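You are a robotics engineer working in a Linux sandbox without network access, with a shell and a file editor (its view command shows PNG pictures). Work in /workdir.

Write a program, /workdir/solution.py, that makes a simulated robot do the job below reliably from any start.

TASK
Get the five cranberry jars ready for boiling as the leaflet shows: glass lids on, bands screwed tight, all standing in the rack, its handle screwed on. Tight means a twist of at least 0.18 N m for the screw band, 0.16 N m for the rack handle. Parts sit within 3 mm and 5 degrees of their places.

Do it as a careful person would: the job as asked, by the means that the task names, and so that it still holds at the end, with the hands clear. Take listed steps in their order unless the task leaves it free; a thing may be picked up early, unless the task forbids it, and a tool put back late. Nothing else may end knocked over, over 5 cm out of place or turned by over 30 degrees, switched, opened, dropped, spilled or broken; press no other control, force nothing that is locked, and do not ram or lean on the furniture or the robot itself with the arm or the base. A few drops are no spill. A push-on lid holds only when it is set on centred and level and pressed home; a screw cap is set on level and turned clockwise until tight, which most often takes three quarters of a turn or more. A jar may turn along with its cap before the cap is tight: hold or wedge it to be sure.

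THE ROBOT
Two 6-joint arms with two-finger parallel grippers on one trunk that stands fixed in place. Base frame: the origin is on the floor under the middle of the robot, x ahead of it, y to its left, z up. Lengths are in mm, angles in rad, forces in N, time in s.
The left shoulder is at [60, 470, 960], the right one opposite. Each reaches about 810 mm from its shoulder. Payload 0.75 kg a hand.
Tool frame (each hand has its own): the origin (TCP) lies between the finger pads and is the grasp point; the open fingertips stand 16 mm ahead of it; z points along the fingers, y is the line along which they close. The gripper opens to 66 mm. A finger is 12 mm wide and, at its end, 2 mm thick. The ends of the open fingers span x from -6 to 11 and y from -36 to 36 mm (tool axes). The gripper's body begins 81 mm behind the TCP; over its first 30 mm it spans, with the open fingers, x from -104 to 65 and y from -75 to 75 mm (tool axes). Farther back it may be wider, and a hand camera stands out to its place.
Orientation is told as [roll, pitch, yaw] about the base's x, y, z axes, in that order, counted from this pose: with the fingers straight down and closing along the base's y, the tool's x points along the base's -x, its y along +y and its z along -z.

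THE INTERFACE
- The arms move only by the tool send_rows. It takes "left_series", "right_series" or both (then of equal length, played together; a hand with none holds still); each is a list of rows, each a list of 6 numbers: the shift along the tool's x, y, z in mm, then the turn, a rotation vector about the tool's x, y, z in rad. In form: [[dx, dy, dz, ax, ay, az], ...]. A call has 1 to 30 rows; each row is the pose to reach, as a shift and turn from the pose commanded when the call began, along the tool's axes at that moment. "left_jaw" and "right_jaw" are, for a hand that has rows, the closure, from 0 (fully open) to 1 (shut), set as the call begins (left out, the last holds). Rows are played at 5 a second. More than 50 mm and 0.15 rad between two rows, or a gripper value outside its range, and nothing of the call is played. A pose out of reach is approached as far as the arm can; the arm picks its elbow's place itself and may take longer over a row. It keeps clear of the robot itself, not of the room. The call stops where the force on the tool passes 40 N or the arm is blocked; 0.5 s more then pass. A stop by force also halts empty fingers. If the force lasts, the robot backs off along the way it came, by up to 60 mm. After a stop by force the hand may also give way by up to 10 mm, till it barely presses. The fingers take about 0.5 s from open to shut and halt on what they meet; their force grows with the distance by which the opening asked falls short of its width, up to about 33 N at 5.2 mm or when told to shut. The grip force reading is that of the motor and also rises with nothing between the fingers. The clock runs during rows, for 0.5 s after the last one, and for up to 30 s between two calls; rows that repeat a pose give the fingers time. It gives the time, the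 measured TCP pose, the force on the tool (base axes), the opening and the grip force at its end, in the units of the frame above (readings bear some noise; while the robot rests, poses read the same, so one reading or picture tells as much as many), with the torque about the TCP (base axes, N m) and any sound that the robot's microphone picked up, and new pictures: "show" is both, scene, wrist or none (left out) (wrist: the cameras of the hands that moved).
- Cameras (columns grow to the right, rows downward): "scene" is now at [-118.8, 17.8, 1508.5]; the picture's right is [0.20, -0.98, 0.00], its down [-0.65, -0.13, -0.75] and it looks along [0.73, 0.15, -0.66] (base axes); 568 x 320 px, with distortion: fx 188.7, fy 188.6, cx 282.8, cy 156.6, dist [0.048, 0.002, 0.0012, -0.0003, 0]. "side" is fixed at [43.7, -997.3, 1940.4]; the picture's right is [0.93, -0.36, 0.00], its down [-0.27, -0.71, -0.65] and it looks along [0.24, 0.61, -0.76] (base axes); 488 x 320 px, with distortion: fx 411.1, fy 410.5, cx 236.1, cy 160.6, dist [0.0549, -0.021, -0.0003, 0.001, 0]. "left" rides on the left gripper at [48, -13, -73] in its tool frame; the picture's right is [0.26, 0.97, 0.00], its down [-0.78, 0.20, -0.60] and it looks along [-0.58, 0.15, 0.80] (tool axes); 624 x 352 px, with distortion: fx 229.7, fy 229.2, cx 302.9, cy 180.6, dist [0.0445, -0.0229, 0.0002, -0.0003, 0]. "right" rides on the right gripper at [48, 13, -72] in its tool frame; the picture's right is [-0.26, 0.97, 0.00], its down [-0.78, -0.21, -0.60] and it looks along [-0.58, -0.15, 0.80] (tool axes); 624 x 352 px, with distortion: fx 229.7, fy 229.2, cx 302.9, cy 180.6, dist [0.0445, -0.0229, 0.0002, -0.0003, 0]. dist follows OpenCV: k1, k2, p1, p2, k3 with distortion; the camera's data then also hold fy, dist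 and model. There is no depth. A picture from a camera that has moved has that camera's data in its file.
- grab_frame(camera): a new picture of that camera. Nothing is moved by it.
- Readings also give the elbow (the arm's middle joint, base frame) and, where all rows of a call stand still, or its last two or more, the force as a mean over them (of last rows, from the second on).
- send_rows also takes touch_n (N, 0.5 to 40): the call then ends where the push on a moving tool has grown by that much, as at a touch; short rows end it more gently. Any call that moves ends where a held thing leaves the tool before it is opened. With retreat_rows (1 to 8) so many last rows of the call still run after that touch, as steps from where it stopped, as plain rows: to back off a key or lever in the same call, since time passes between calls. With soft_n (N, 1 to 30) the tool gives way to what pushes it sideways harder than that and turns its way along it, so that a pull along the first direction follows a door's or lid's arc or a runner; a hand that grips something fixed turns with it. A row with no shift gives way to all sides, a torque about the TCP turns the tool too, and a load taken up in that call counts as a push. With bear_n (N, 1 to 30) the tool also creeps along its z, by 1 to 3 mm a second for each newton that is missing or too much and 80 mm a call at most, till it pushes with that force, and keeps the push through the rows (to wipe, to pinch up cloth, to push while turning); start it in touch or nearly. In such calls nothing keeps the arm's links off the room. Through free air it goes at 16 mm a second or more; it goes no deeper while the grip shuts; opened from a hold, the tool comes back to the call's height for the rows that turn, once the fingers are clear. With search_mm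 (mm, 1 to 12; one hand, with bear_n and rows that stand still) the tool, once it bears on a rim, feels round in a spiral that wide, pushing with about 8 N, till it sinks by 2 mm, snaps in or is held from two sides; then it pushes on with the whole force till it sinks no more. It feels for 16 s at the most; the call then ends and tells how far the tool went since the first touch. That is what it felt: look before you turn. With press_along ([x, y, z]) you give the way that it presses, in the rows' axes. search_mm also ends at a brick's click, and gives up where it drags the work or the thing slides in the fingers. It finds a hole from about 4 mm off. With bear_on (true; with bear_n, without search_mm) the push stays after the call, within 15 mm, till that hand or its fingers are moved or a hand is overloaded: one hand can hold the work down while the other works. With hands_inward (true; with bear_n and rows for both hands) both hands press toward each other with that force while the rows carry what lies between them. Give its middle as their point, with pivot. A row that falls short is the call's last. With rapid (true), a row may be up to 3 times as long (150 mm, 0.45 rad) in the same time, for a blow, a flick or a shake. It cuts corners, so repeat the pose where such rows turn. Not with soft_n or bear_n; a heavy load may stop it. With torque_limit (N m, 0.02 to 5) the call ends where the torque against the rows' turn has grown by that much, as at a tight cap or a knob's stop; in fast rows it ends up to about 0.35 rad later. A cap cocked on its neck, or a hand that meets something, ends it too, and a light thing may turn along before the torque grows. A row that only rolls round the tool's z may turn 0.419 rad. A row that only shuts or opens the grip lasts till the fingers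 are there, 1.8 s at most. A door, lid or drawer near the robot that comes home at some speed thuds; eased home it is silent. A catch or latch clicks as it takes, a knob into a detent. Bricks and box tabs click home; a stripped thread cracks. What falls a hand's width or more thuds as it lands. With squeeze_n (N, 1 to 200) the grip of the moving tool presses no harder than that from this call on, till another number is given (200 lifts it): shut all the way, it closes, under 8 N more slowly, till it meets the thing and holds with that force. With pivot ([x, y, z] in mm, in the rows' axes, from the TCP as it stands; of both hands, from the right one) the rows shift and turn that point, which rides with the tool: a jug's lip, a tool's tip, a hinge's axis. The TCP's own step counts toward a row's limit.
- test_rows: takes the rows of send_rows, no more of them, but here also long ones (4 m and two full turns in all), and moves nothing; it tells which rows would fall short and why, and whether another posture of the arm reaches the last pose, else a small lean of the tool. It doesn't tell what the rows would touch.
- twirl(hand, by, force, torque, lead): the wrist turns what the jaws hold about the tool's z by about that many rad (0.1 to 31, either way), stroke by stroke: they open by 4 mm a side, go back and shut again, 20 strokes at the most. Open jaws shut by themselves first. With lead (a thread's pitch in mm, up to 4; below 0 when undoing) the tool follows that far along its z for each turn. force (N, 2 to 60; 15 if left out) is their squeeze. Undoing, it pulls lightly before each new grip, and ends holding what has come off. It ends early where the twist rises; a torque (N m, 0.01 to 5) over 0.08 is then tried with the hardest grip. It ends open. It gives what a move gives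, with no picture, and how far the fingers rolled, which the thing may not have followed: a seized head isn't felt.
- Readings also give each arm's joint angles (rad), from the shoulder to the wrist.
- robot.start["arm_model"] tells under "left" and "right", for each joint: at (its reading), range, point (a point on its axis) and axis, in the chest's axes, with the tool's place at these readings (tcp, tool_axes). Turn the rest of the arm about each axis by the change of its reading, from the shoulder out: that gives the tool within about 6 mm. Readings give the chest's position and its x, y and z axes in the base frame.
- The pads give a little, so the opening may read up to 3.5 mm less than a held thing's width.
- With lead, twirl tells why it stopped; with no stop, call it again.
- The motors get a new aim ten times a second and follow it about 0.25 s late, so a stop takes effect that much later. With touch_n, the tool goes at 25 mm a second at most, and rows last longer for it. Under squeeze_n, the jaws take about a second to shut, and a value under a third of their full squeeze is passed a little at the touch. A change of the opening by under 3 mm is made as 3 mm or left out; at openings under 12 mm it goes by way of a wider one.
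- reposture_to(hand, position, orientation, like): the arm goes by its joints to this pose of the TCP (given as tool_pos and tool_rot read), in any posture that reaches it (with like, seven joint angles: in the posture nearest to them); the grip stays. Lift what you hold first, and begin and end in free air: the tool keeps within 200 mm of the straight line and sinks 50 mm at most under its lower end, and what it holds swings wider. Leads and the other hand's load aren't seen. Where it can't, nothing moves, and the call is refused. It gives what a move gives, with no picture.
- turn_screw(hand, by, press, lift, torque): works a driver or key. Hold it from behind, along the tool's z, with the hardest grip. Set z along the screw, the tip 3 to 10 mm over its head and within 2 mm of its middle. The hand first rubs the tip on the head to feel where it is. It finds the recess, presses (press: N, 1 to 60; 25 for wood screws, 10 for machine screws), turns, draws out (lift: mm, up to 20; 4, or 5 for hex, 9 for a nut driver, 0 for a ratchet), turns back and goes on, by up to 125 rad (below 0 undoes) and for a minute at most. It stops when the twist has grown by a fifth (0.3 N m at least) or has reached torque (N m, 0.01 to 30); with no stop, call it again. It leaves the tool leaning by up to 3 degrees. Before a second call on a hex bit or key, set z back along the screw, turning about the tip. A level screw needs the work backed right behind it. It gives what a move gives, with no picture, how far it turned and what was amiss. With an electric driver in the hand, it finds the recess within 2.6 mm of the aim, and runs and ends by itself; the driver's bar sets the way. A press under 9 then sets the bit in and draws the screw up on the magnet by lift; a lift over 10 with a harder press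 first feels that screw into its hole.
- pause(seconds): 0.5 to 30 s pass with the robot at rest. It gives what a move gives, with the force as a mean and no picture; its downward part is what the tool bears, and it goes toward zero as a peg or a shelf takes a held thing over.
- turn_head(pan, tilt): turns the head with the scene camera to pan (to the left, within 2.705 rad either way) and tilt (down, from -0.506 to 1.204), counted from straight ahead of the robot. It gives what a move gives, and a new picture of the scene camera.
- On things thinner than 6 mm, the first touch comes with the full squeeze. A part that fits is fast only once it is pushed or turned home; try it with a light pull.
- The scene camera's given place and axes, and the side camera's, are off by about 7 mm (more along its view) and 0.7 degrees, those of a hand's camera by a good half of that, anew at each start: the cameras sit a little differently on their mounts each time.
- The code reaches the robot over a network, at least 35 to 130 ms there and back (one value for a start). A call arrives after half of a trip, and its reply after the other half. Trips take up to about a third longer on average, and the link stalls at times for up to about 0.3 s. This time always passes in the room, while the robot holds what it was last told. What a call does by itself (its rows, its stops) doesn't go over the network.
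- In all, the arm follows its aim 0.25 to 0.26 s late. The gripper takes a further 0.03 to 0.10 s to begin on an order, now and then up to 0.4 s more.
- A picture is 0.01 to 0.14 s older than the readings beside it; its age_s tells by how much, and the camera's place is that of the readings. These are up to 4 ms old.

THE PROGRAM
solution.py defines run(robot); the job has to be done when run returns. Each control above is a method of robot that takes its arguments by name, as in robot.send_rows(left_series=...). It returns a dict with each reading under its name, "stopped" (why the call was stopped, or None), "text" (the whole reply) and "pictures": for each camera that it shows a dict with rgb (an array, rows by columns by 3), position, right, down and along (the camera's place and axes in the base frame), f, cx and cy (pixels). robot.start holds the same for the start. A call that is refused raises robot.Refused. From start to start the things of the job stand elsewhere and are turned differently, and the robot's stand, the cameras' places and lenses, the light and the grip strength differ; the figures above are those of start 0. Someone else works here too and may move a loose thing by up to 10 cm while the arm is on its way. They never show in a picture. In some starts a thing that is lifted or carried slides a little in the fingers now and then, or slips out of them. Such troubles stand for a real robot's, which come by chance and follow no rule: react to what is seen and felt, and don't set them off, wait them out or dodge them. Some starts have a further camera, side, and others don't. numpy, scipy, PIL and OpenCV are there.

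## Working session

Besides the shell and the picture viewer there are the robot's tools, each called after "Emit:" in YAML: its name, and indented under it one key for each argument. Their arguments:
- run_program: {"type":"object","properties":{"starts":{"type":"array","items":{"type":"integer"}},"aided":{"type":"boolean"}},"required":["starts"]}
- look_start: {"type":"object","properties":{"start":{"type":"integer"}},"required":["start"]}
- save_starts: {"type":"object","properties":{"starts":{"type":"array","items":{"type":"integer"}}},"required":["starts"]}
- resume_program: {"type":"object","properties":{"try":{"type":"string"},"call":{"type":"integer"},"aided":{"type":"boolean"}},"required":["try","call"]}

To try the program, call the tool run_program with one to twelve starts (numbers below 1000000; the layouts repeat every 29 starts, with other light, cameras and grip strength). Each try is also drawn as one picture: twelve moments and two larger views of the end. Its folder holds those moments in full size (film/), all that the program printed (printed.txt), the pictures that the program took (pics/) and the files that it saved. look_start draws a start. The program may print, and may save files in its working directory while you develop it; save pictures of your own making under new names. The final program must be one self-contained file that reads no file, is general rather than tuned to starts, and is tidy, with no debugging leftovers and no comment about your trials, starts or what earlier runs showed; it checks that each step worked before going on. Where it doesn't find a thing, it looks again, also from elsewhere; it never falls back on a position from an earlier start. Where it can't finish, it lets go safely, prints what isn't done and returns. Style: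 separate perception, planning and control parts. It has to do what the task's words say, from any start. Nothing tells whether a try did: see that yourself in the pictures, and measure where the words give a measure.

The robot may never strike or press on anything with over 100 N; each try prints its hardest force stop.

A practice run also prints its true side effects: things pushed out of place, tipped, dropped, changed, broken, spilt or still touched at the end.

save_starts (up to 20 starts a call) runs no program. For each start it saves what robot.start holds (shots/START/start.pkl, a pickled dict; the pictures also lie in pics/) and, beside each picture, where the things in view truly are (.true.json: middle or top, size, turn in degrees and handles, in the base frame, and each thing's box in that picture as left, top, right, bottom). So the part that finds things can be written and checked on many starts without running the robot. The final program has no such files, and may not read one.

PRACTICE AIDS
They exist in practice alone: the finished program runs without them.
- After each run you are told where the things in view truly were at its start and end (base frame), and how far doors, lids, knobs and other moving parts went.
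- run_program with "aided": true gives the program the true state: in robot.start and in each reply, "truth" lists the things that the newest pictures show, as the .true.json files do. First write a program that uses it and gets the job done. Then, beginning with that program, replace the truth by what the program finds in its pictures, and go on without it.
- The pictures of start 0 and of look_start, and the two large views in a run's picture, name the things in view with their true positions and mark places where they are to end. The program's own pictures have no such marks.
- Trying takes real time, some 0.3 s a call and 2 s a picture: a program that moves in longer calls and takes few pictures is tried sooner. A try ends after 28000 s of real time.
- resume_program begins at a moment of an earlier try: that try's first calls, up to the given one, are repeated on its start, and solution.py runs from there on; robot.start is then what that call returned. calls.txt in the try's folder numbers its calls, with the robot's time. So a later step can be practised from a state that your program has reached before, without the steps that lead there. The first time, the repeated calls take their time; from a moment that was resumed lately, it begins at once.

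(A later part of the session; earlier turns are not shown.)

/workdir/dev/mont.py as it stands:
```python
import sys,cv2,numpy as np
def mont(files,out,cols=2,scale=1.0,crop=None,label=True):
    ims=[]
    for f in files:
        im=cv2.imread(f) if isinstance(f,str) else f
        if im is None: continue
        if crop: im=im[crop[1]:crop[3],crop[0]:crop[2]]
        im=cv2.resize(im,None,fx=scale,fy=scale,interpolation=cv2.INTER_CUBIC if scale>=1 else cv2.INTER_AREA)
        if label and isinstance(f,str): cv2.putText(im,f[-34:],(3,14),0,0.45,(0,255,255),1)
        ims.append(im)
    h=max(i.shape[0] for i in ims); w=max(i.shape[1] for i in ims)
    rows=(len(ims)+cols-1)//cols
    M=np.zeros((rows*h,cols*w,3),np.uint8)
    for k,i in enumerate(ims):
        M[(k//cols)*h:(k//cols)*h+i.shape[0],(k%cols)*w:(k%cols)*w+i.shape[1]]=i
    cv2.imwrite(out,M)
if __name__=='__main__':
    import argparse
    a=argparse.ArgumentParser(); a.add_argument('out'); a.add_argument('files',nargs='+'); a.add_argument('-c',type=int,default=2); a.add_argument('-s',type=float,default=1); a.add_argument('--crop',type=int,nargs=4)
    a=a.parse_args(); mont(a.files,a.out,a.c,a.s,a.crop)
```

View /workdir/view/a.png

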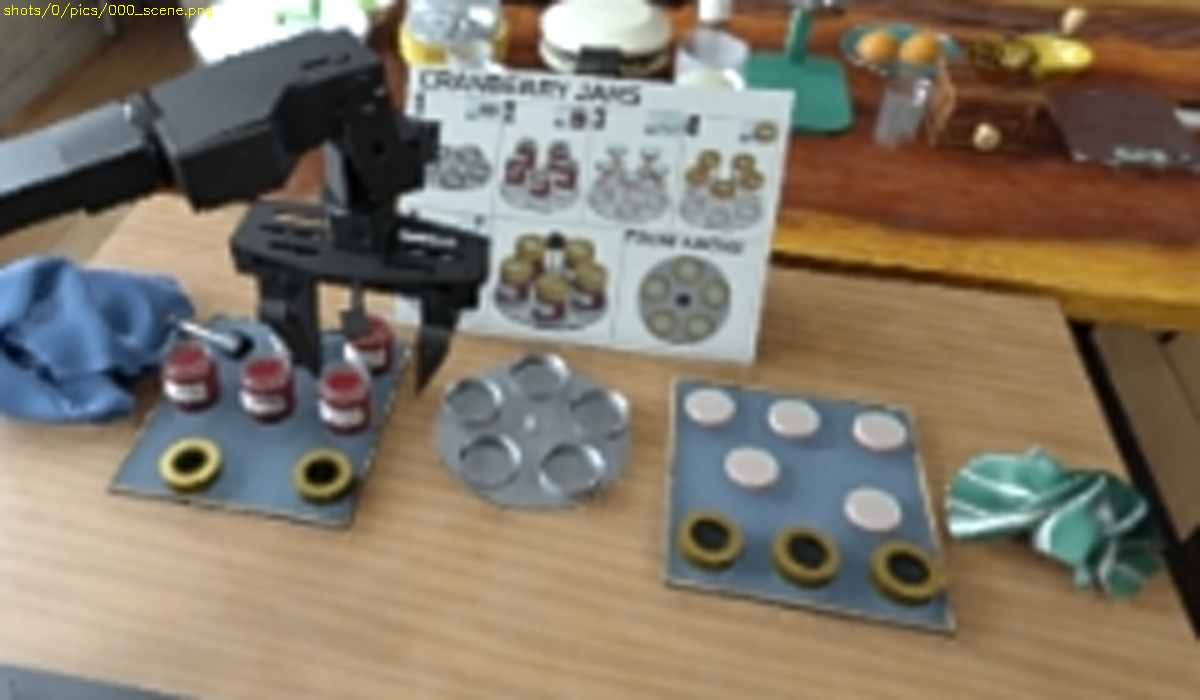

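View /workdir/view/b.png

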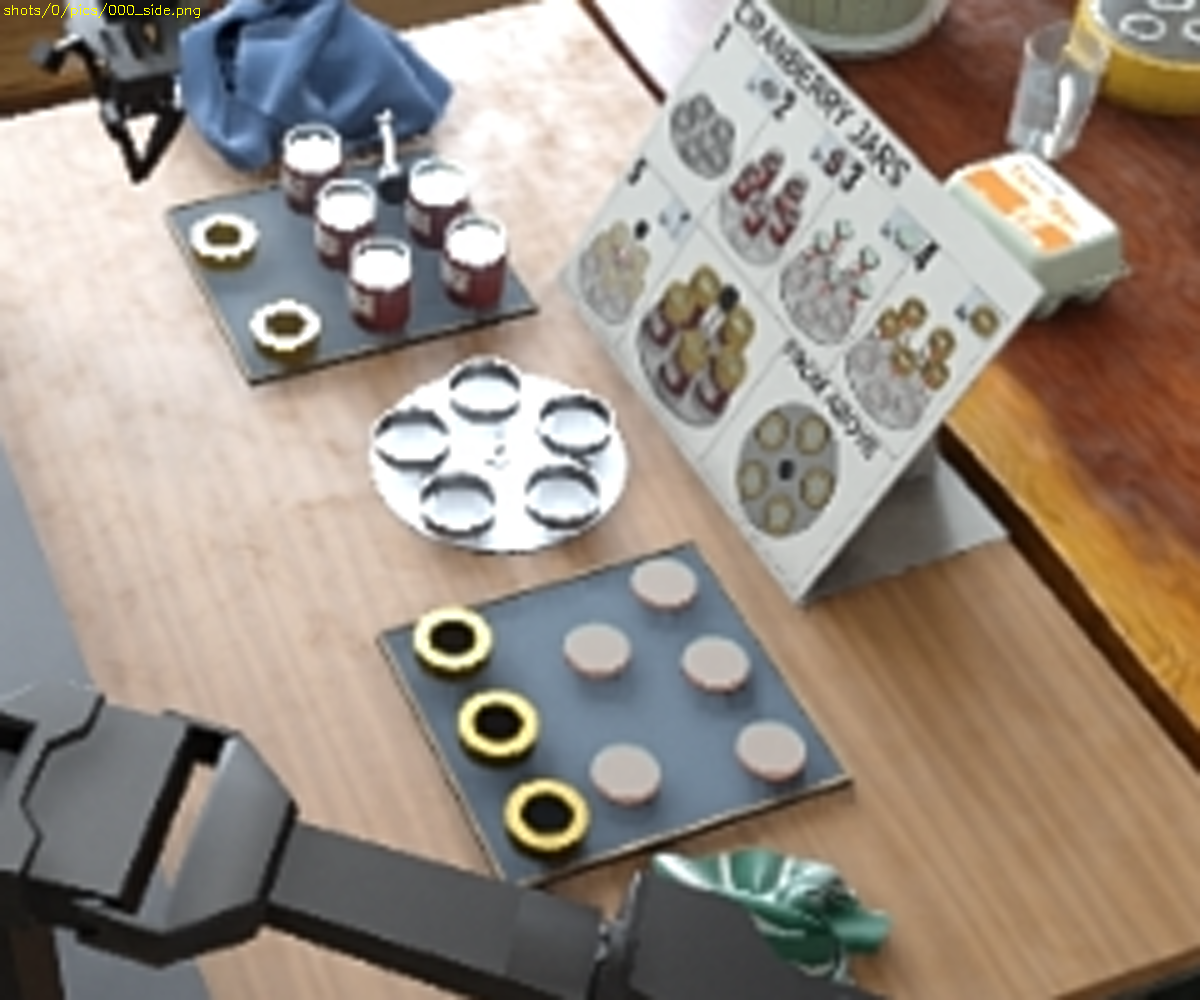

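```bash
cd /workdir; python3 dev/mont.py view/a.png $(for i in 0 1 2 3 4 5 6 7 8 9 10 11 12 13 14; do echo shots/$i/pics/000_scene.png; done) -c 3 -s 2.2 --crop 160 90 450 240
python3 dev/mont.py view/b.png $(for i in 15 16 17 18 19 20 21 22 23 24 25 26 27 28 29; do echo shots/$i/pics/000_scene.png; done) -c 3 -s 2.2 --crop 160 90 450 240
python3 - <<'E'
import json,glob,pickle
for s in range(40):
    th={}
    for f in glob.glob(f'/workdir/shots/{s}/pics/*.true.json'):
        for t in json.load(open(f))['things']:
            th[(t['name'],tuple(t['centre']))]=t
    st=pickle.load(open(f'/workdir/shots/{s}/start.pkl','rb'))
    print(s,st['left_tool_pos'],st['right_tool_pos'],st['head pan, tilt'],st['chest position'], st['pictures']['scene']['position'],st['pictures']['scene']['f'],st['pictures']['left']['f'])
    for n in ['preserving rack','cranberry jar','glass sealing lid','screw band']:
        print('    ',n[-4:],' '.join('(%d,%d,%d%s)'%(*k[1],'' if th[k]['tilt']==0 else ' T%d'%th[k]['tilt']) for k in sorted(th) if k[0]==n), [th[k]['yaw'] for k in th if k[0]==n] if 'rack' in n else '')
E
```

```text
0 [305.7, 179.1, 1077.0] [356.9, -677.0, 1002.3] [0.199, 0.726] [-0.0, -0.0, 959.8] [-118.8   17.8 1508.5] 188.7 229.7
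     rack (563,94,756) [-86.0]
      jar (535,289,785) (535,375,785) (535,461,785) (623,289,785) (623,375,785) 
      lid (517,-243,757) (547,-131,757) (623,-261,757) (623,-175,757) (623,-89,757) 
     band (435,423,761) (447,-261,761) (447,-175,761) (447,-89,761) (447,289,761) 
1 [259.9, 127.2, 1073.3] [333.0, -117.1, 1013.1] [0.414, 0.822] [0.1, 0.1, 959.9] [-129.1   34.3 1500.1] 211.6 229.7
     rack (572,94,756) [-94.0]
      jar (535,289,785) (535,375,785) (535,461,785) (623,289,785) (623,375,785) 
      lid (535,-89,757) (552,-249,757) (623,-89,757) (637,-173,757) (646,-251,757) 
     band (447,-261,761) (447,-175,761) (447,-89,761) (447,375,761) (455,282,761) 
2 [364.6, 204.6, 1037.4] [273.5, -94.9, 1065.0] [-0.143, 0.693] [0.0, 0.0, 960.3] [-116.5  -13.  1511.4] 231.5 229.7
     rack (495,70,756) [-89.0]
      jar (535,239,785) (535,325,785) (535,411,785) (623,239,785) (623,325,785) 
      lid (535,-139,757) (551,-325,757) (553,-251,757) (623,-139,757) (646,-297,757) 
     band (433,381,761) (447,-311,761) (447,-225,761) (447,-139,761) (447,239,761) 
3 [314.2, 162.0, 1045.4] [393.8, -133.2, 950.5] [0.216, 0.909] [-0.1, 0.1, 960.1] [-128.8   17.2 1492.9] 229.5 229.7
     rack (564,114,756) [-89.0]
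      jar (458,423,785) (535,289,785) (535,375,785) (623,375,785) (624,302,785) 
      lid (528,-225,757) (535,-89,757) (604,-269,757) (623,-89,757) (646,-163,757) 
     band (281,377,755) (447,-261,761) (447,-175,761) (447,-89,761) (447,289,761) 
4 [415.5, 311.3, 983.4] [276.3, -85.7, 1074.7] [0.129, 1.012] [0.1, -0.2, 960.1] [-134.5    9.5 1485. ] 245.1 229.7
     rack (577,102,756) [-90.0]
      jar (535,289,785) (535,461,785) (542,390,785) (623,289,785) (623,375,785) 
      lid (535,-175,757) (535,-89,757) (543,-243,757) (623,-89,757) (640,-230,757) 
     band (442,437,761) (447,-261,761) (447,-175,761) (447,-89,761) (447,289,761) 
5 [392.1, 267.7, 1027.3] [332.4, -117.6, 1029.5] [0.283, 0.757] [-0.1, 0.0, 960.1] [-122.    24.6 1505.6] 249.8 229.7
     rack (568,104,756) [-89.0]
      jar (508,461,785) (535,289,785) (535,375,785) (623,289,785) (639,362,785) 
      lid (535,-89,757) (541,-250,757) (594,-166,757) (619,-257,757) (623,-89,757) 
     band (438,-85,761) (447,-261,761) (447,289,761) (447,375,761) (463,-187,761) 
6 [384.1, 221.0, 1038.1] [344.9, -70.3, 976.7] [0.044, 0.991] [-0.0, 0.0, 960.2] [-132.4    3.2 1486.6] 233.1 229.7
     rack (567,74,756) [-92.0]
      jar (535,289,785) (535,375,785) (535,461,785) (623,289,785) (623,375,785) 
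      lid (468,-188,757) (535,-89,757) (544,-256,757) (623,-175,757) (623,-89,757) 
     band (282,391,755) (447,-261,761) (447,-89,761) (447,289,761) (635,-259,761) 
7 [321.3, 148.0, 1008.6] [334.4, -111.4, 989.9] [0.119, 0.799] [0.1, -0.1, 959.8] [-121.2   10.2 1502. ] 250.4 229.7
     rack (555,74,756) [-89.0]
      jar (535,239,785) (535,325,785) (572,394,785) (623,239,785) (623,325,785) 
      lid (532,-303,757) (535,-225,757) (535,-139,757) (622,-240,757) (623,-139,757) 
     band (447,-311,761) (447,-225,761) (447,-139,761) (447,239,761) (447,325,761) 
8 [395.2, 259.7, 997.0] [334.9, -110.2, 1038.5] [0.229, 0.646] [-0.1, 0.1, 960.0] [-116.    21.1 1515.8] 223.8 229.7
     rack (534,102,756) [-82.0]
      jar (463,373,785) (535,289,785) (535,461,785) (623,289,785) (635,362,785) 
      lid (529,-87,757) (540,-167,757) (577,-259,757) (622,-75,757) (628,-161,757) 
     band (433,467,761) (447,-87,761) (447,289,761) (452,-173,761) (459,-245,761) 
9 [365.8, 277.5, 1026.8] [272.4, -98.0, 1070.8] [0.072, 0.791] [0.0, 0.2, 960.0] [-120.4    6.2 1502.8] 252.7 229.7
     rack (570,117,756) [-91.0]
      jar (475,454,785) (535,289,785) (535,375,785) (623,375,785) (639,299,785) 
      lid (535,-175,757) (535,-89,757) (594,-246,757) (611,-78,757) (623,-175,757) 
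     band (447,-175,761) (447,-89,761) (447,289,761) (447,375,761) (490,-257,761) 
10 [324.2, 141.8, 1034.2] [414.3, -768.2, 986.1] [0.002, 0.92] [0.1, -0.1, 960.1] [-1.277e+02  2.000e-01  1.492e+03] 243.9 229.7
     rack (572,53,756) [-92.0]
      jar (534,234,785) (539,320,785) (544,406,785) (622,229,785) (627,315,785) 
      lid (535,-225,757) (544,-144,757) (596,-299,757) (623,-225,757) (623,-139,757) 
     band (446,239,761) (447,-225,761) (447,-139,761) (451,325,761) (466,-317,761) 
11 [263.4, 121.3, 1079.4] [325.9, -136.2, 1045.3] [0.276, 0.771] [0.1, -0.0, 960.0] [-122.5   24.  1504.5] 202.1 229.7
     rack (569,73,756) [-91.0]
      jar (465,403,785) (535,239,785) (535,325,785) (623,239,785) (625,316,785) 
      lid (452,-128,757) (535,-225,757) (535,-139,757) (623,-139,757) (630,-296,757) 
     band (444,-218,761) (447,-311,761) (447,239,761) (447,325,761) (543,-303,761) 
12 [475.9, 329.7, 980.7] [371.6, -651.0, 940.7] [0.415, 0.962] [0.1, -0.1, 959.8] [-136.8   30.9 1488.9] 230.8 229.7
     rack (568,127,756) [-90.0]
      jar (535,339,785) (535,425,785) (535,511,785) (612,422,785) (623,339,785) 
      lid (535,-125,757) (535,-39,757) (623,-211,757) (623,-39,757) (639,-142,757) 
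     band (447,-125,761) (447,-39,761) (449,486,761) (454,377,761) (533,-214,761) 
13 [449.2, 281.2, 996.8] [278.7, -74.3, 1070.9] [0.258, 0.963] [0.1, 0.1, 960.0] [-133.    19.6 1488.6] 215.2 229.7
     rack (555,74,756) [-88.0]
      jar (469,367,785) (535,289,785) (535,461,785) (623,289,785) (623,375,785) 
      lid (517,-195,757) (535,-89,757) (623,-175,757) (639,-92,757) (645,-249,757) 
     band (322,389,755) (447,-175,761) (447,-89,761) (447,289,761) (468,-261,761) 
14 [386.4, 157.5, 952.4] [309.6, -171.6, 1072.7] [0.045, 1.012] [-0.1, -0.1, 960.1] [-133.9    3.3 1485. ] 216.0 229.7
     rack (553,7,756) [-88.0]
      jar (482,368,785) (535,189,785) (535,275,785) (623,189,785) (623,275,785) 
      lid (522,-178,757) (535,-275,757) (588,-348,757) (623,-189,757) (640,-256,757) 
     band (332,289,755) (447,-275,761) (447,-189,761) (447,189,761) (500,-367,761) 
15 [308.8, 173.4, 1053.7] [338.7, -97.7, 1033.5] [0.126, 0.761] [0.1, -0.2, 960.0] [-119.5   11.1 1505.3] 253.2 229.7
     rack (575,37,756) [-89.0]
      jar (535,239,785) (535,325,785) (535,411,785) (623,239,785) (623,325,785) 
      lid (535,-135,757) (536,-221,757) (623,-133,757) (624,-219,757) (626,-305,757) 
     band (293,334,755) (447,-137,761) (447,239,761) (448,-223,761) (450,-309,761) 
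16 [310.6, 169.7, 1072.5] [278.5, -74.4, 1033.5] [0.232, 0.942] [0.2, 0.0, 960.0] [-131.1   18.  1490.4] 250.6 229.7
     rack (557,91,756) [-99.0]
      jar (523,459,785) (535,289,785) (535,375,785) (623,289,785) (623,375,785) 
      lid (535,-89,757) (574,-270,757) (631,-109,757) (633,-191,757) (646,-264,757) 
     band (447,-261,761) (447,-175,761) (447,-89,761) (447,289,761) (447,375,761) 
17 [384.5, 229.4, 1047.6] [339.0, -92.9, 979.1] [0.037, 0.843] [0.1, -0.1, 960.2] [-123.1    3.2 1498.3] 240.5 229.7
     rack (565,92,756) [-88.0]
      jar (458,370,785) (535,289,785) (539,468,785) (623,289,785) (632,428,785) 
      lid (535,-125,757) (547,-230,757) (623,-261,757) (623,-89,757) (641,-184,757) 
     band (312,396,755) (447,-261,761) (447,-175,761) (447,-89,761) (447,289,761) 
18 [355.2, 220.4, 1066.7] [440.5, -730.7, 942.2] [-0.143, 0.744] [-0.0, -0.0, 960.2] [-118.7  -12.6 1506.9] 216.7 229.7
     rack (559,114,756) [-94.0]
      jar (535,289,785) (535,375,785) (535,461,785) (615,388,785) (623,289,785) 
      lid (534,-87,757) (540,-258,757) (621,-174,757) (633,-253,757) (639,-97,757) 
     band (441,400,761) (447,-92,761) (447,289,761) (452,-178,761) (457,-264,761) 
19 [419.1, 274.5, 1010.7] [343.8, -75.5, 997.6] [0.066, 0.77] [0.2, -0.1, 960.0] [-119.3    5.8 1504.6] 225.3 229.7
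     rack (562,111,756) [-88.0]
      jar (468,452,785) (484,367,785) (535,289,785) (601,362,785) (623,289,785) 
      lid (525,-191,757) (535,-89,757) (592,-249,757) (623,-175,757) (623,-89,757) 
     band (331,407,755) (438,-172,761) (447,-89,761) (447,289,761) (474,-268,761) 
20 [355.1, 221.0, 1064.5] [358.0, -673.1, 946.5] [0.129, 1.004] [0.0, 0.1, 959.9] [-133.7    9.5 1485.7] 252.7 229.7
     rack (561,107,756) [-86.0]
      jar (535,289,785) (535,375,785) (535,461,785) (623,289,785) (623,375,785) 
      lid (529,-196,757) (535,-89,757) (623,-175,757) (628,-245,757) (645,-94,757) 
     band (447,-261,761) (447,-175,761) (447,-89,761) (447,289,761) (447,375,761) 
21 [390.2, 284.1, 992.4] [281.3, -62.1, 1071.7] [0.019, 0.709] [0.1, -0.1, 960.1] [-116.3    1.8 1510.1] 265.7 229.7
     rack (559,116,756) [-89.0]
      jar (535,289,785) (535,375,785) (535,461,785) (623,289,785) (636,388,785) 
      lid (489,-82,757) (535,-175,757) (623,-261,757) (623,-175,757) (623,-89,757) 
     band (435,466,761) (447,-261,761) (447,-175,761) (447,289,761) (546,-265,761) 
22 [278.2, 80.2, 1064.6] [327.6, -131.6, 1033.3] [0.227, 0.86] [-0.1, 0.0, 960.0] [-126.1   18.7 1496.9] 248.1 229.7
     rack (508,-6,756) [5.0]
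      jar (535,189,785) (535,275,785) (535,361,785) (612,267,785) (623,189,785) 
      lid (535,-275,757) (535,-189,757) (600,-353,757) (601,-203,757) (623,-275,757) 
     band (330,283,755) (435,-197,761) (447,-275,761) (447,189,761) (469,-354,761) 
23 [314.3, 163.4, 1073.8] [333.9, -113.5, 1026.8] [0.173, 0.904] [0.1, 0.2, 959.9] [-127.8   13.8 1493.3] 227.1 229.7
     rack (564,112,756) [-90.0]
      jar (535,289,785) (535,375,785) (535,461,785) (604,358,785) (623,289,785) 
      lid (535,-175,757) (535,-89,757) (552,-243,757) (600,-169,757) (636,-81,757) 
     band (447,-261,761) (447,-175,761) (447,-89,761) (447,289,761) (447,375,761) 
24 [340.6, 242.0, 1071.2] [277.3, -79.1, 1040.3] [0.332, 0.967] [0.2, 0.1, 960.1] [-134.8   24.9 1488.4] 215.3 229.7
     rack (528,89,756) [-3.0]
      jar (535,289,785) (535,375,785) (535,461,785) (613,398,785) (636,286,785) 
      lid (533,-74,757) (546,-216,757) (623,-261,757) (623,-175,757) (623,-89,757) 
     band (447,-261,761) (447,-175,761) (447,-89,761) (447,289,761) (447,375,761) 
25 [309.3, 172.4, 1072.2] [345.3, -66.6, 985.2] [0.23, 1.023] [0.0, 0.1, 959.9] [-136.4   16.6 1484.3] 225.3 229.7
     rack (570,110,756) [-88.0]
      jar (535,289,785) (535,375,785) (565,457,785) (623,289,785) (623,375,785) 
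      lid (535,-89,757) (536,-246,757) (623,-261,757) (623,-175,757) (623,-89,757) 
     band (433,293,761) (447,-261,761) (447,-175,761) (447,-89,761) (447,375,761) 
26 [428.6, 258.2, 988.7] [338.7, -97.3, 1035.4] [0.213, 0.691] [0.0, 0.0, 959.9] [-117.5   19.3 1511.6] 218.6 229.7
     rack (535,45,756) [82.0]
      jar (480,413,785) (535,239,785) (544,333,785) (623,239,785) (623,325,785) 
      lid (534,-298,757) (535,-139,757) (602,-204,757) (613,-124,757) (621,-278,757) 
     band (447,-311,761) (447,-225,761) (447,-139,761) (447,239,761) (447,325,761) 
27 [352.0, 226.2, 1074.0] [344.9, -69.6, 983.5] [0.36, 1.002] [-0.0, 0.0, 960.0] [-137.8   26.  1485.8] 224.2 229.7
     rack (573,114,756) [-90.0]
      jar (471,451,785) (535,289,785) (548,455,785) (574,370,785) (623,289,785) 
      lid (535,-89,757) (557,-263,757) (577,-172,757) (623,-261,757) (646,-90,757) 
     band (447,-261,761) (447,-175,761) (447,-89,761) (447,289,761) (447,375,761) 
28 [365.9, 202.3, 1027.1] [272.5, -95.1, 1054.8] [0.033, 0.915] [0.0, -0.1, 960.0] [-127.3    2.7 1492.5] 202.8 229.7
     rack (505,100,756) [-76.0]
      jar (532,371,785) (535,293,785) (545,464,785) (622,288,785) (627,373,785) 
      lid (521,-92,757) (535,-175,757) (623,-261,757) (623,-175,757) (623,-89,757) 
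     band (438,-126,761) (438,406,761) (447,-261,761) (447,298,761) (542,-257,761) 
29 [437.5, 242.2, 980.4] [340.4, -89.8, 999.5] [-0.002, 0.754] [0.1, -0.1, 960.1] [-1.183e+02 -2.000e-01  1.506e+03] 248.7 229.7
     rack (563,94,756) [-86.0]
      jar (535,289,785) (535,375,785) (535,461,785) (623,289,785) (623,375,785) 
      lid (517,-243,757) (547,-131,757) (623,-261,757) (623,-175,757) (623,-89,757) 
     band (435,423,761) (447,-261,761) (447,-175,761) (447,-89,761) (447,289,761) 
30 [455.8, 288.7, 997.4] [333.6, -114.4, 1001.2] [-0.026, 0.822] [0.2, -0.2, 960.1] [-121.9   -2.2 1500.1] 219.2 229.7
     rack (572,94,756) [-94.0]
      jar (535,289,785) (535,375,785) (535,461,785) (623,289,785) (623,375,785) 
      lid (535,-89,757) (552,-249,757) (623,-89,757) (637,-173,757) (646,-251,757) 
     band (447,-261,761) (447,-175,761) (447,-89,761) (447,375,761) (455,282,761) 
31 [322.1, 145.7, 1019.5] [379.6, -172.9, 974.6] [-0.049, 0.799] [-0.1, -0.0, 960.1] [-120.7   -4.3 1502.1] 243.7 229.7
     rack (495,70,756) [-89.0]
      jar (535,239,785) (535,325,785) (535,411,785) (623,239,785) (623,325,785) 
      lid (535,-139,757) (551,-325,757) (553,-251,757) (623,-139,757) (646,-297,757) 
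     band (433,381,761) (447,-311,761) (447,-225,761) (447,-139,761) (447,239,761) 
32 [398.6, 229.4, 988.9] [335.5, -108.1, 1012.3] [0.339, 1.002] [-0.0, -0.0, 959.9] [-137.2   24.6 1485.9] 214.8 229.7
     rack (564,114,756) [-89.0]
      jar (458,423,785) (535,289,785) (535,375,785) (623,375,785) (624,302,785) 
      lid (528,-225,757) (535,-89,757) (604,-269,757) (623,-89,757) (646,-163,757) 
     band (281,377,755) (447,-261,761) (447,-175,761) (447,-89,761) (447,289,761) 
33 [309.5, 172.1, 1067.0] [283.7, -52.0, 1063.2] [-0.106, 0.871] [0.1, 0.1, 960.0] [-125.2   -8.6 1496. ] 261.7 229.7
     rack (577,102,756) [-90.0]
      jar (535,289,785) (535,461,785) (542,390,785) (623,289,785) (623,375,785) 
      lid (535,-175,757) (535,-89,757) (543,-243,757) (623,-89,757) (640,-230,757) 
     band (442,437,761) (447,-261,761) (447,-175,761) (447,-89,761) (447,289,761) 
34 [428.2, 309.9, 1012.6] [282.8, -55.0, 1045.2] [0.119, 0.838] [-0.0, -0.1, 959.8] [-123.3   10.  1498.8] 206.4 229.7
     rack (568,104,756) [-89.0]
      jar (508,461,785) (535,289,785) (535,375,785) (623,289,785) (639,362,785) 
      lid (535,-89,757) (541,-250,757) (594,-166,757) (619,-257,757) (623,-89,757) 
     band (438,-85,761) (447,-261,761) (447,289,761) (447,375,761) (463,-187,761) 
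35 [461.9, 279.2, 974.7] [356.5, -679.4, 1045.8] [-0.059, 0.934] [-0.0, -0.1, 960.1] [-128.6   -4.7 1490.9] 214.0 229.7
     rack (567,74,756) [-92.0]
      jar (535,289,785) (535,375,785) (535,461,785) (623,289,785) (623,375,785) 
      lid (468,-188,757) (535,-89,757) (544,-256,757) (623,-175,757) (623,-89,757) 
     band (282,391,755) (447,-261,761) (447,-89,761) (447,289,761) (635,-259,761) 
36 [320.6, 149.9, 1038.3] [419.7, -761.8, 998.6] [0.003, 1.037] [-0.1, -0.0, 960.1] [-1.3550e+02  3.0000e-01  1.4832e+03] 221.9 229.7
     rack (555,74,756) [-89.0]
      jar (535,239,785) (535,325,785) (572,394,785) (623,239,785) (623,325,785) 
      lid (532,-303,757) (535,-225,757) (535,-139,757) (622,-240,757) (623,-139,757) 
     band (447,-311,761) (447,-225,761) (447,-139,761) (447,239,761) (447,325,761) 
37 [360.8, 272.0, 1048.0] [342.1, -82.9, 1027.2] [0.162, 0.867] [-0.0, -0.1, 960.2] [-125.5   13.4 1496.3] 197.2 229.7
     rack (534,102,756) [-82.0]
      jar (463,373,785) (535,289,785) (535,461,785) (623,289,785) (635,362,785) 
      lid (529,-87,757) (540,-167,757) (577,-259,757) (622,-75,757) (628,-161,757) 
     band (433,467,761) (447,-87,761) (447,289,761) (452,-173,761) (459,-245,761) 
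38 [372.3, 282.9, 1009.7] [283.7, -55.0, 1052.2] [0.396, 0.855] [-0.0, 0.1, 960.0] [-130.1   32.2 1497.4] 208.9 229.7
     rack (570,117,756) [-91.0]
      jar (475,454,785) (535,289,785) (535,375,785) (623,375,785) (639,299,785) 
      lid (535,-175,757) (535,-89,757) (594,-246,757) (611,-78,757) (623,-175,757) 
     band (447,-175,761) (447,-89,761) (447,289,761) (447,375,761) (490,-257,761) 
39 [313.0, 729.9, 1034.5] [278.7, -74.5, 1053.3] [0.124, 0.866] [-0.1, 0.0, 960.1] [-125.    10.3 1496.4] 224.0 229.7
     rack (572,53,756) [-92.0]
      jar (534,234,785) (539,320,785) (544,406,785) (622,229,785) (627,315,785) 
      lid (535,-225,757) (544,-144,757) (596,-299,757) (623,-225,757) (623,-139,757) 
     band (446,239,761) (447,-225,761) (447,-139,761) (451,325,761) (466,-317,761) 
```

View /workdir/view/a.png

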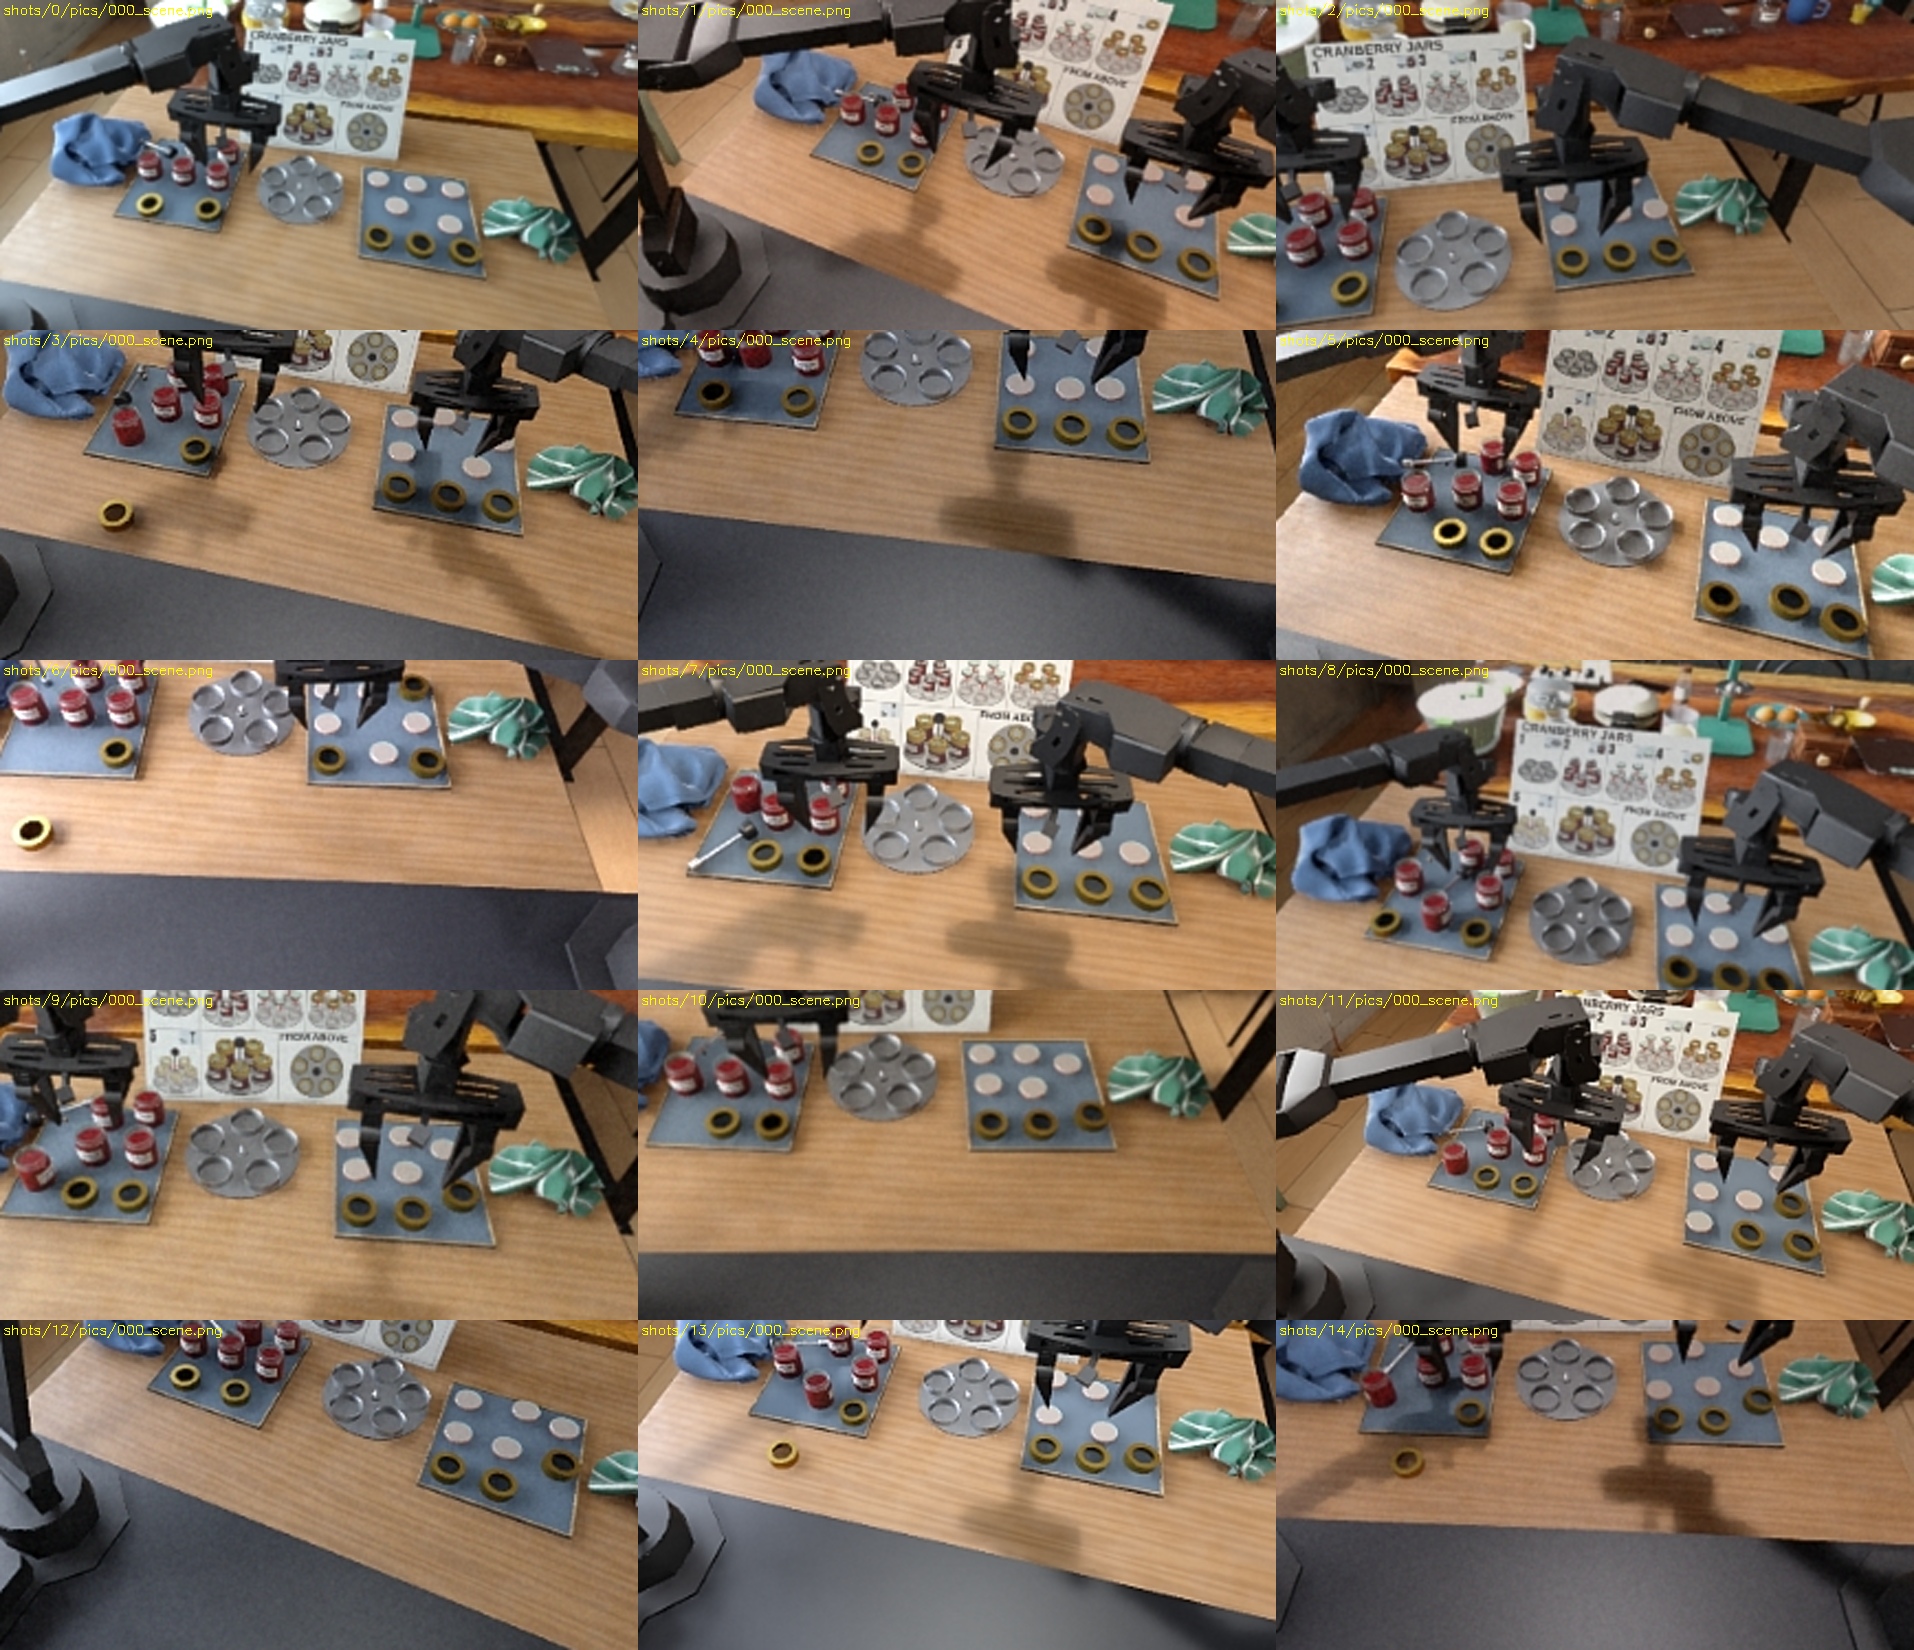

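View /workdir/view/b.png

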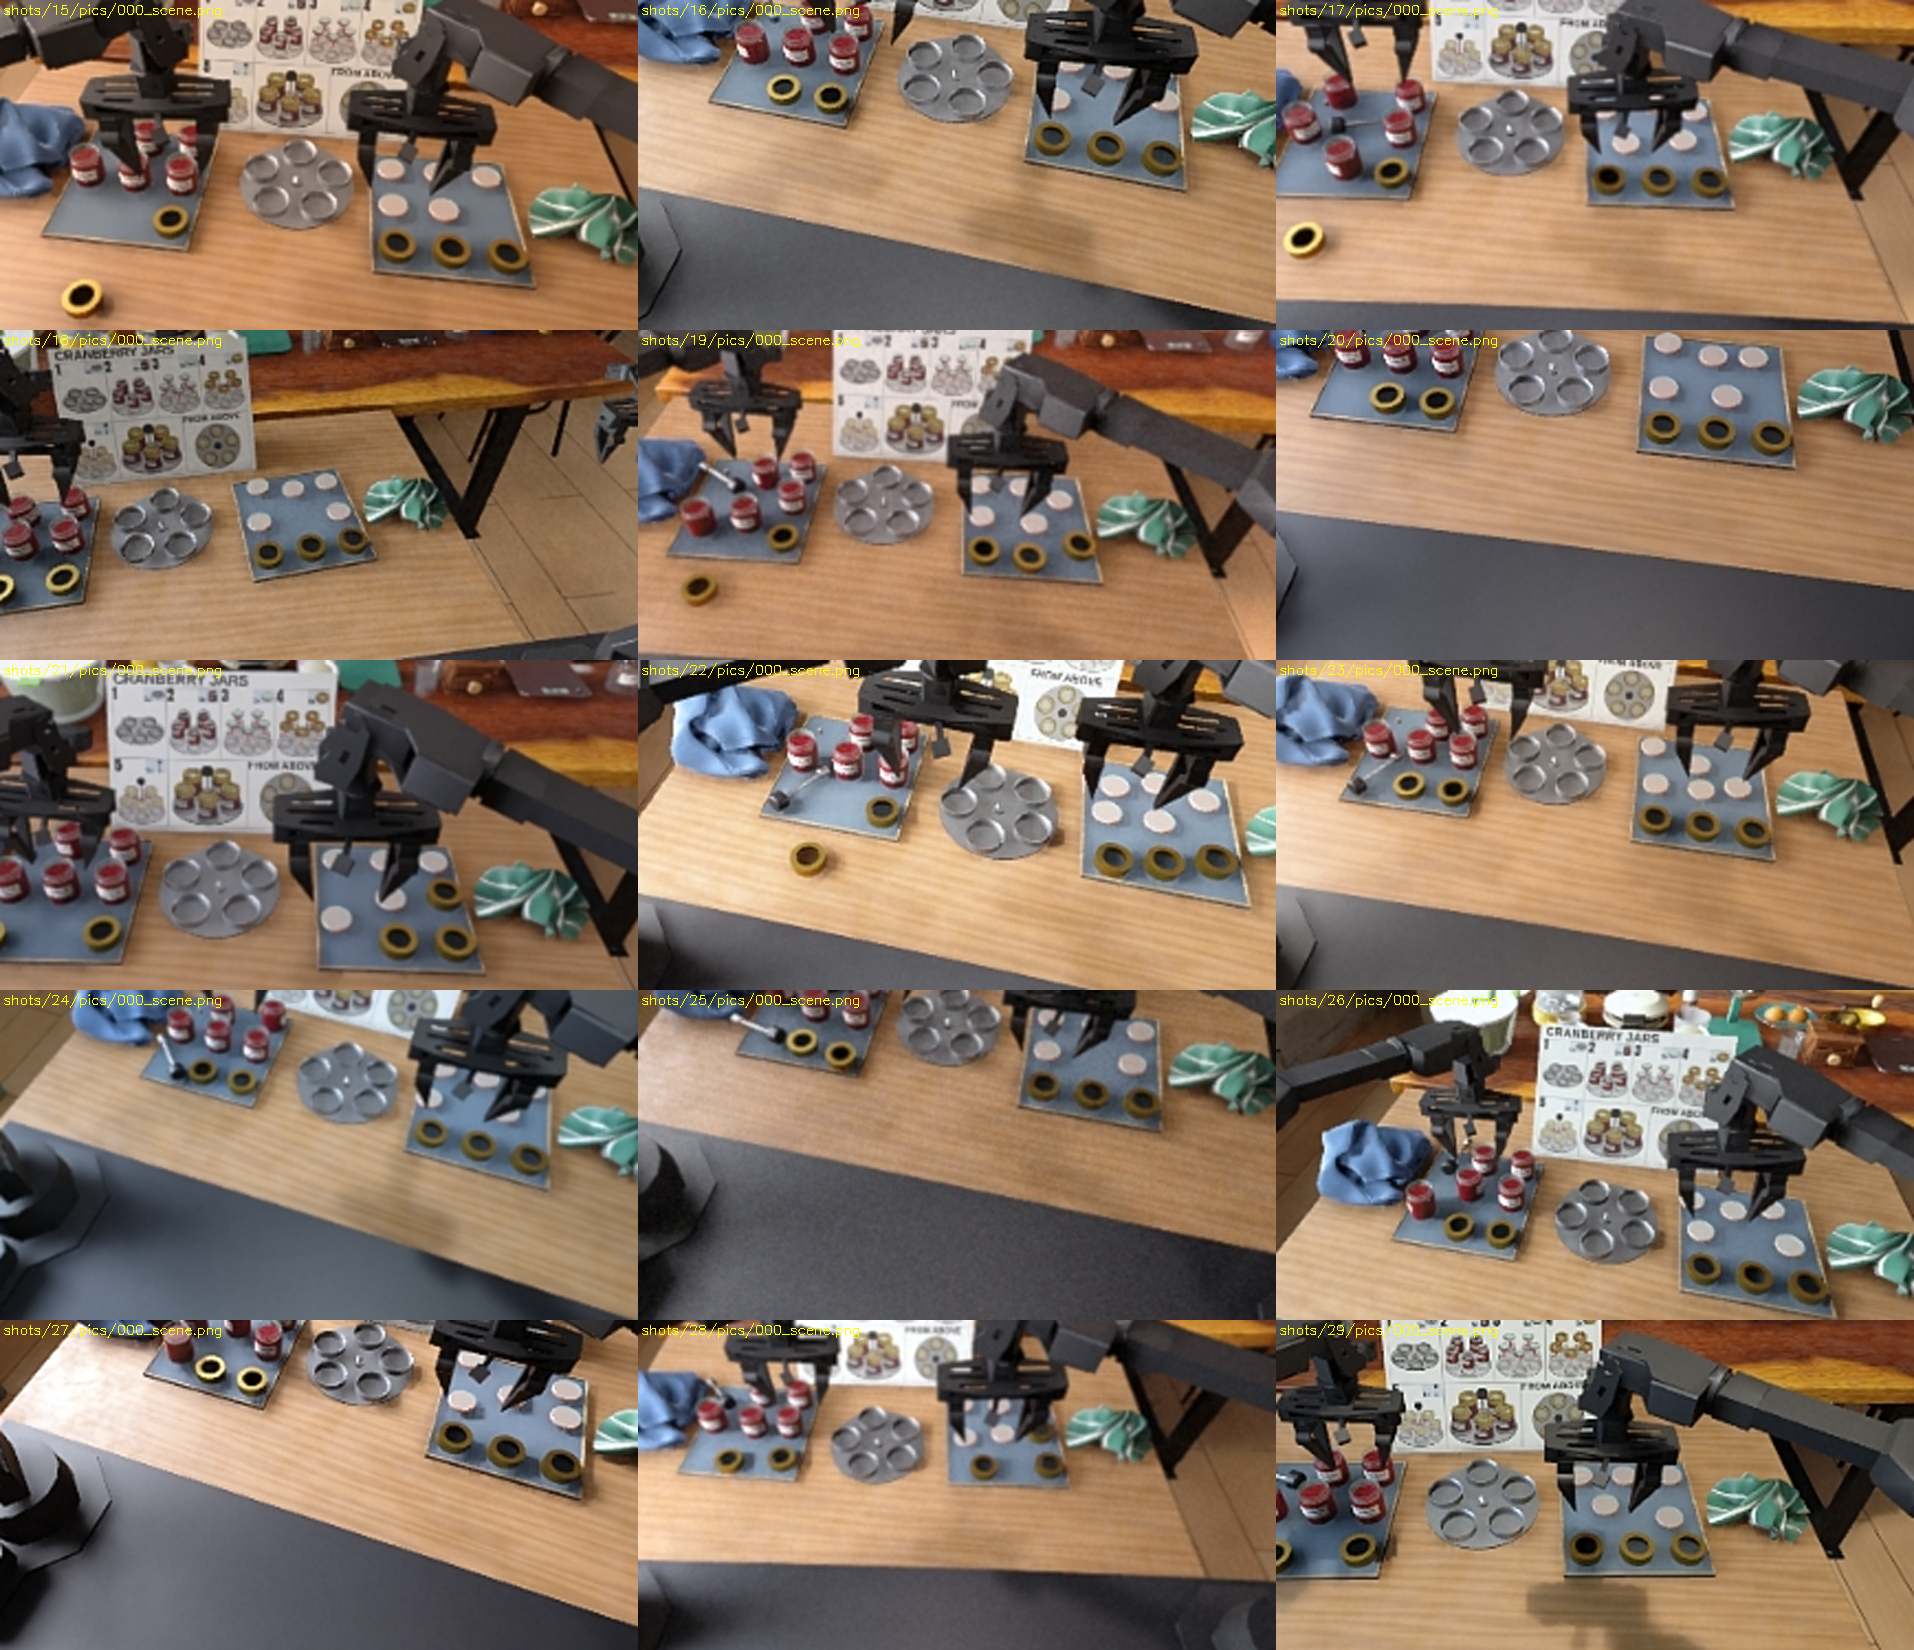

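Emit:
look_start:
  start: 7

```text
clock: 0.0
left_tool_pos: [321.3, 148.0, 1008.6]
left_tool_rot: [0.016, 0.014, -0.003]
left_wrist_force: [0.4, -0.6, 0.1]
left_wrist_torque: [0.01, 0.05, 0.0]
left_grip_width: 65.9
left_grasp_force: 0.1
left_joint angles: [0.888, 0.209, 0.0, 1.47, 0.0, 1.484, 0.885]
left_elbow: [136.0, 376.3, 1241.1]
right_tool_pos: [334.4, -111.4, 989.9]
right_tool_rot: [-0.017, 0.014, 0.005]
right_wrist_force: [-0.1, 0.1, -0.5]
right_wrist_torque: [-0.03, 0.04, -0.02]
right_grip_width: 65.9
right_grasp_force: 0.0
right_joint angles: [0.918, 0.346, 0.0, 1.335, 0.0, 1.484, 0.911]
right_elbow: [155.9, -344.9, 1221.9]
chest position: [0.1, -0.1, 959.8]
chest axes: [[1.0, 0.0, 0.0], [0.0, 1.0, 0.0], [0.0, 0.0, 1.0]]
head pan, tilt: [0.119, 0.799]
pictures: runs/003_start7/pics/000_scene.png, runs/003_start7/pics/000_right.png, runs/003_start7/pics/000_left.png, runs/003_start7/pics/000_side.png
```

```bash
cd /workdir; python3 dev/mont.py view/a.png runs/003_start7/pics/000_{scene,right,left,side}.png -c 2 -s 1.5; python3 dev/mont.py view/b.png shots/{7,26,19,12,13,8}/pics/000_left.png -c 2 -s 1.5
```

```text
(no output)
```

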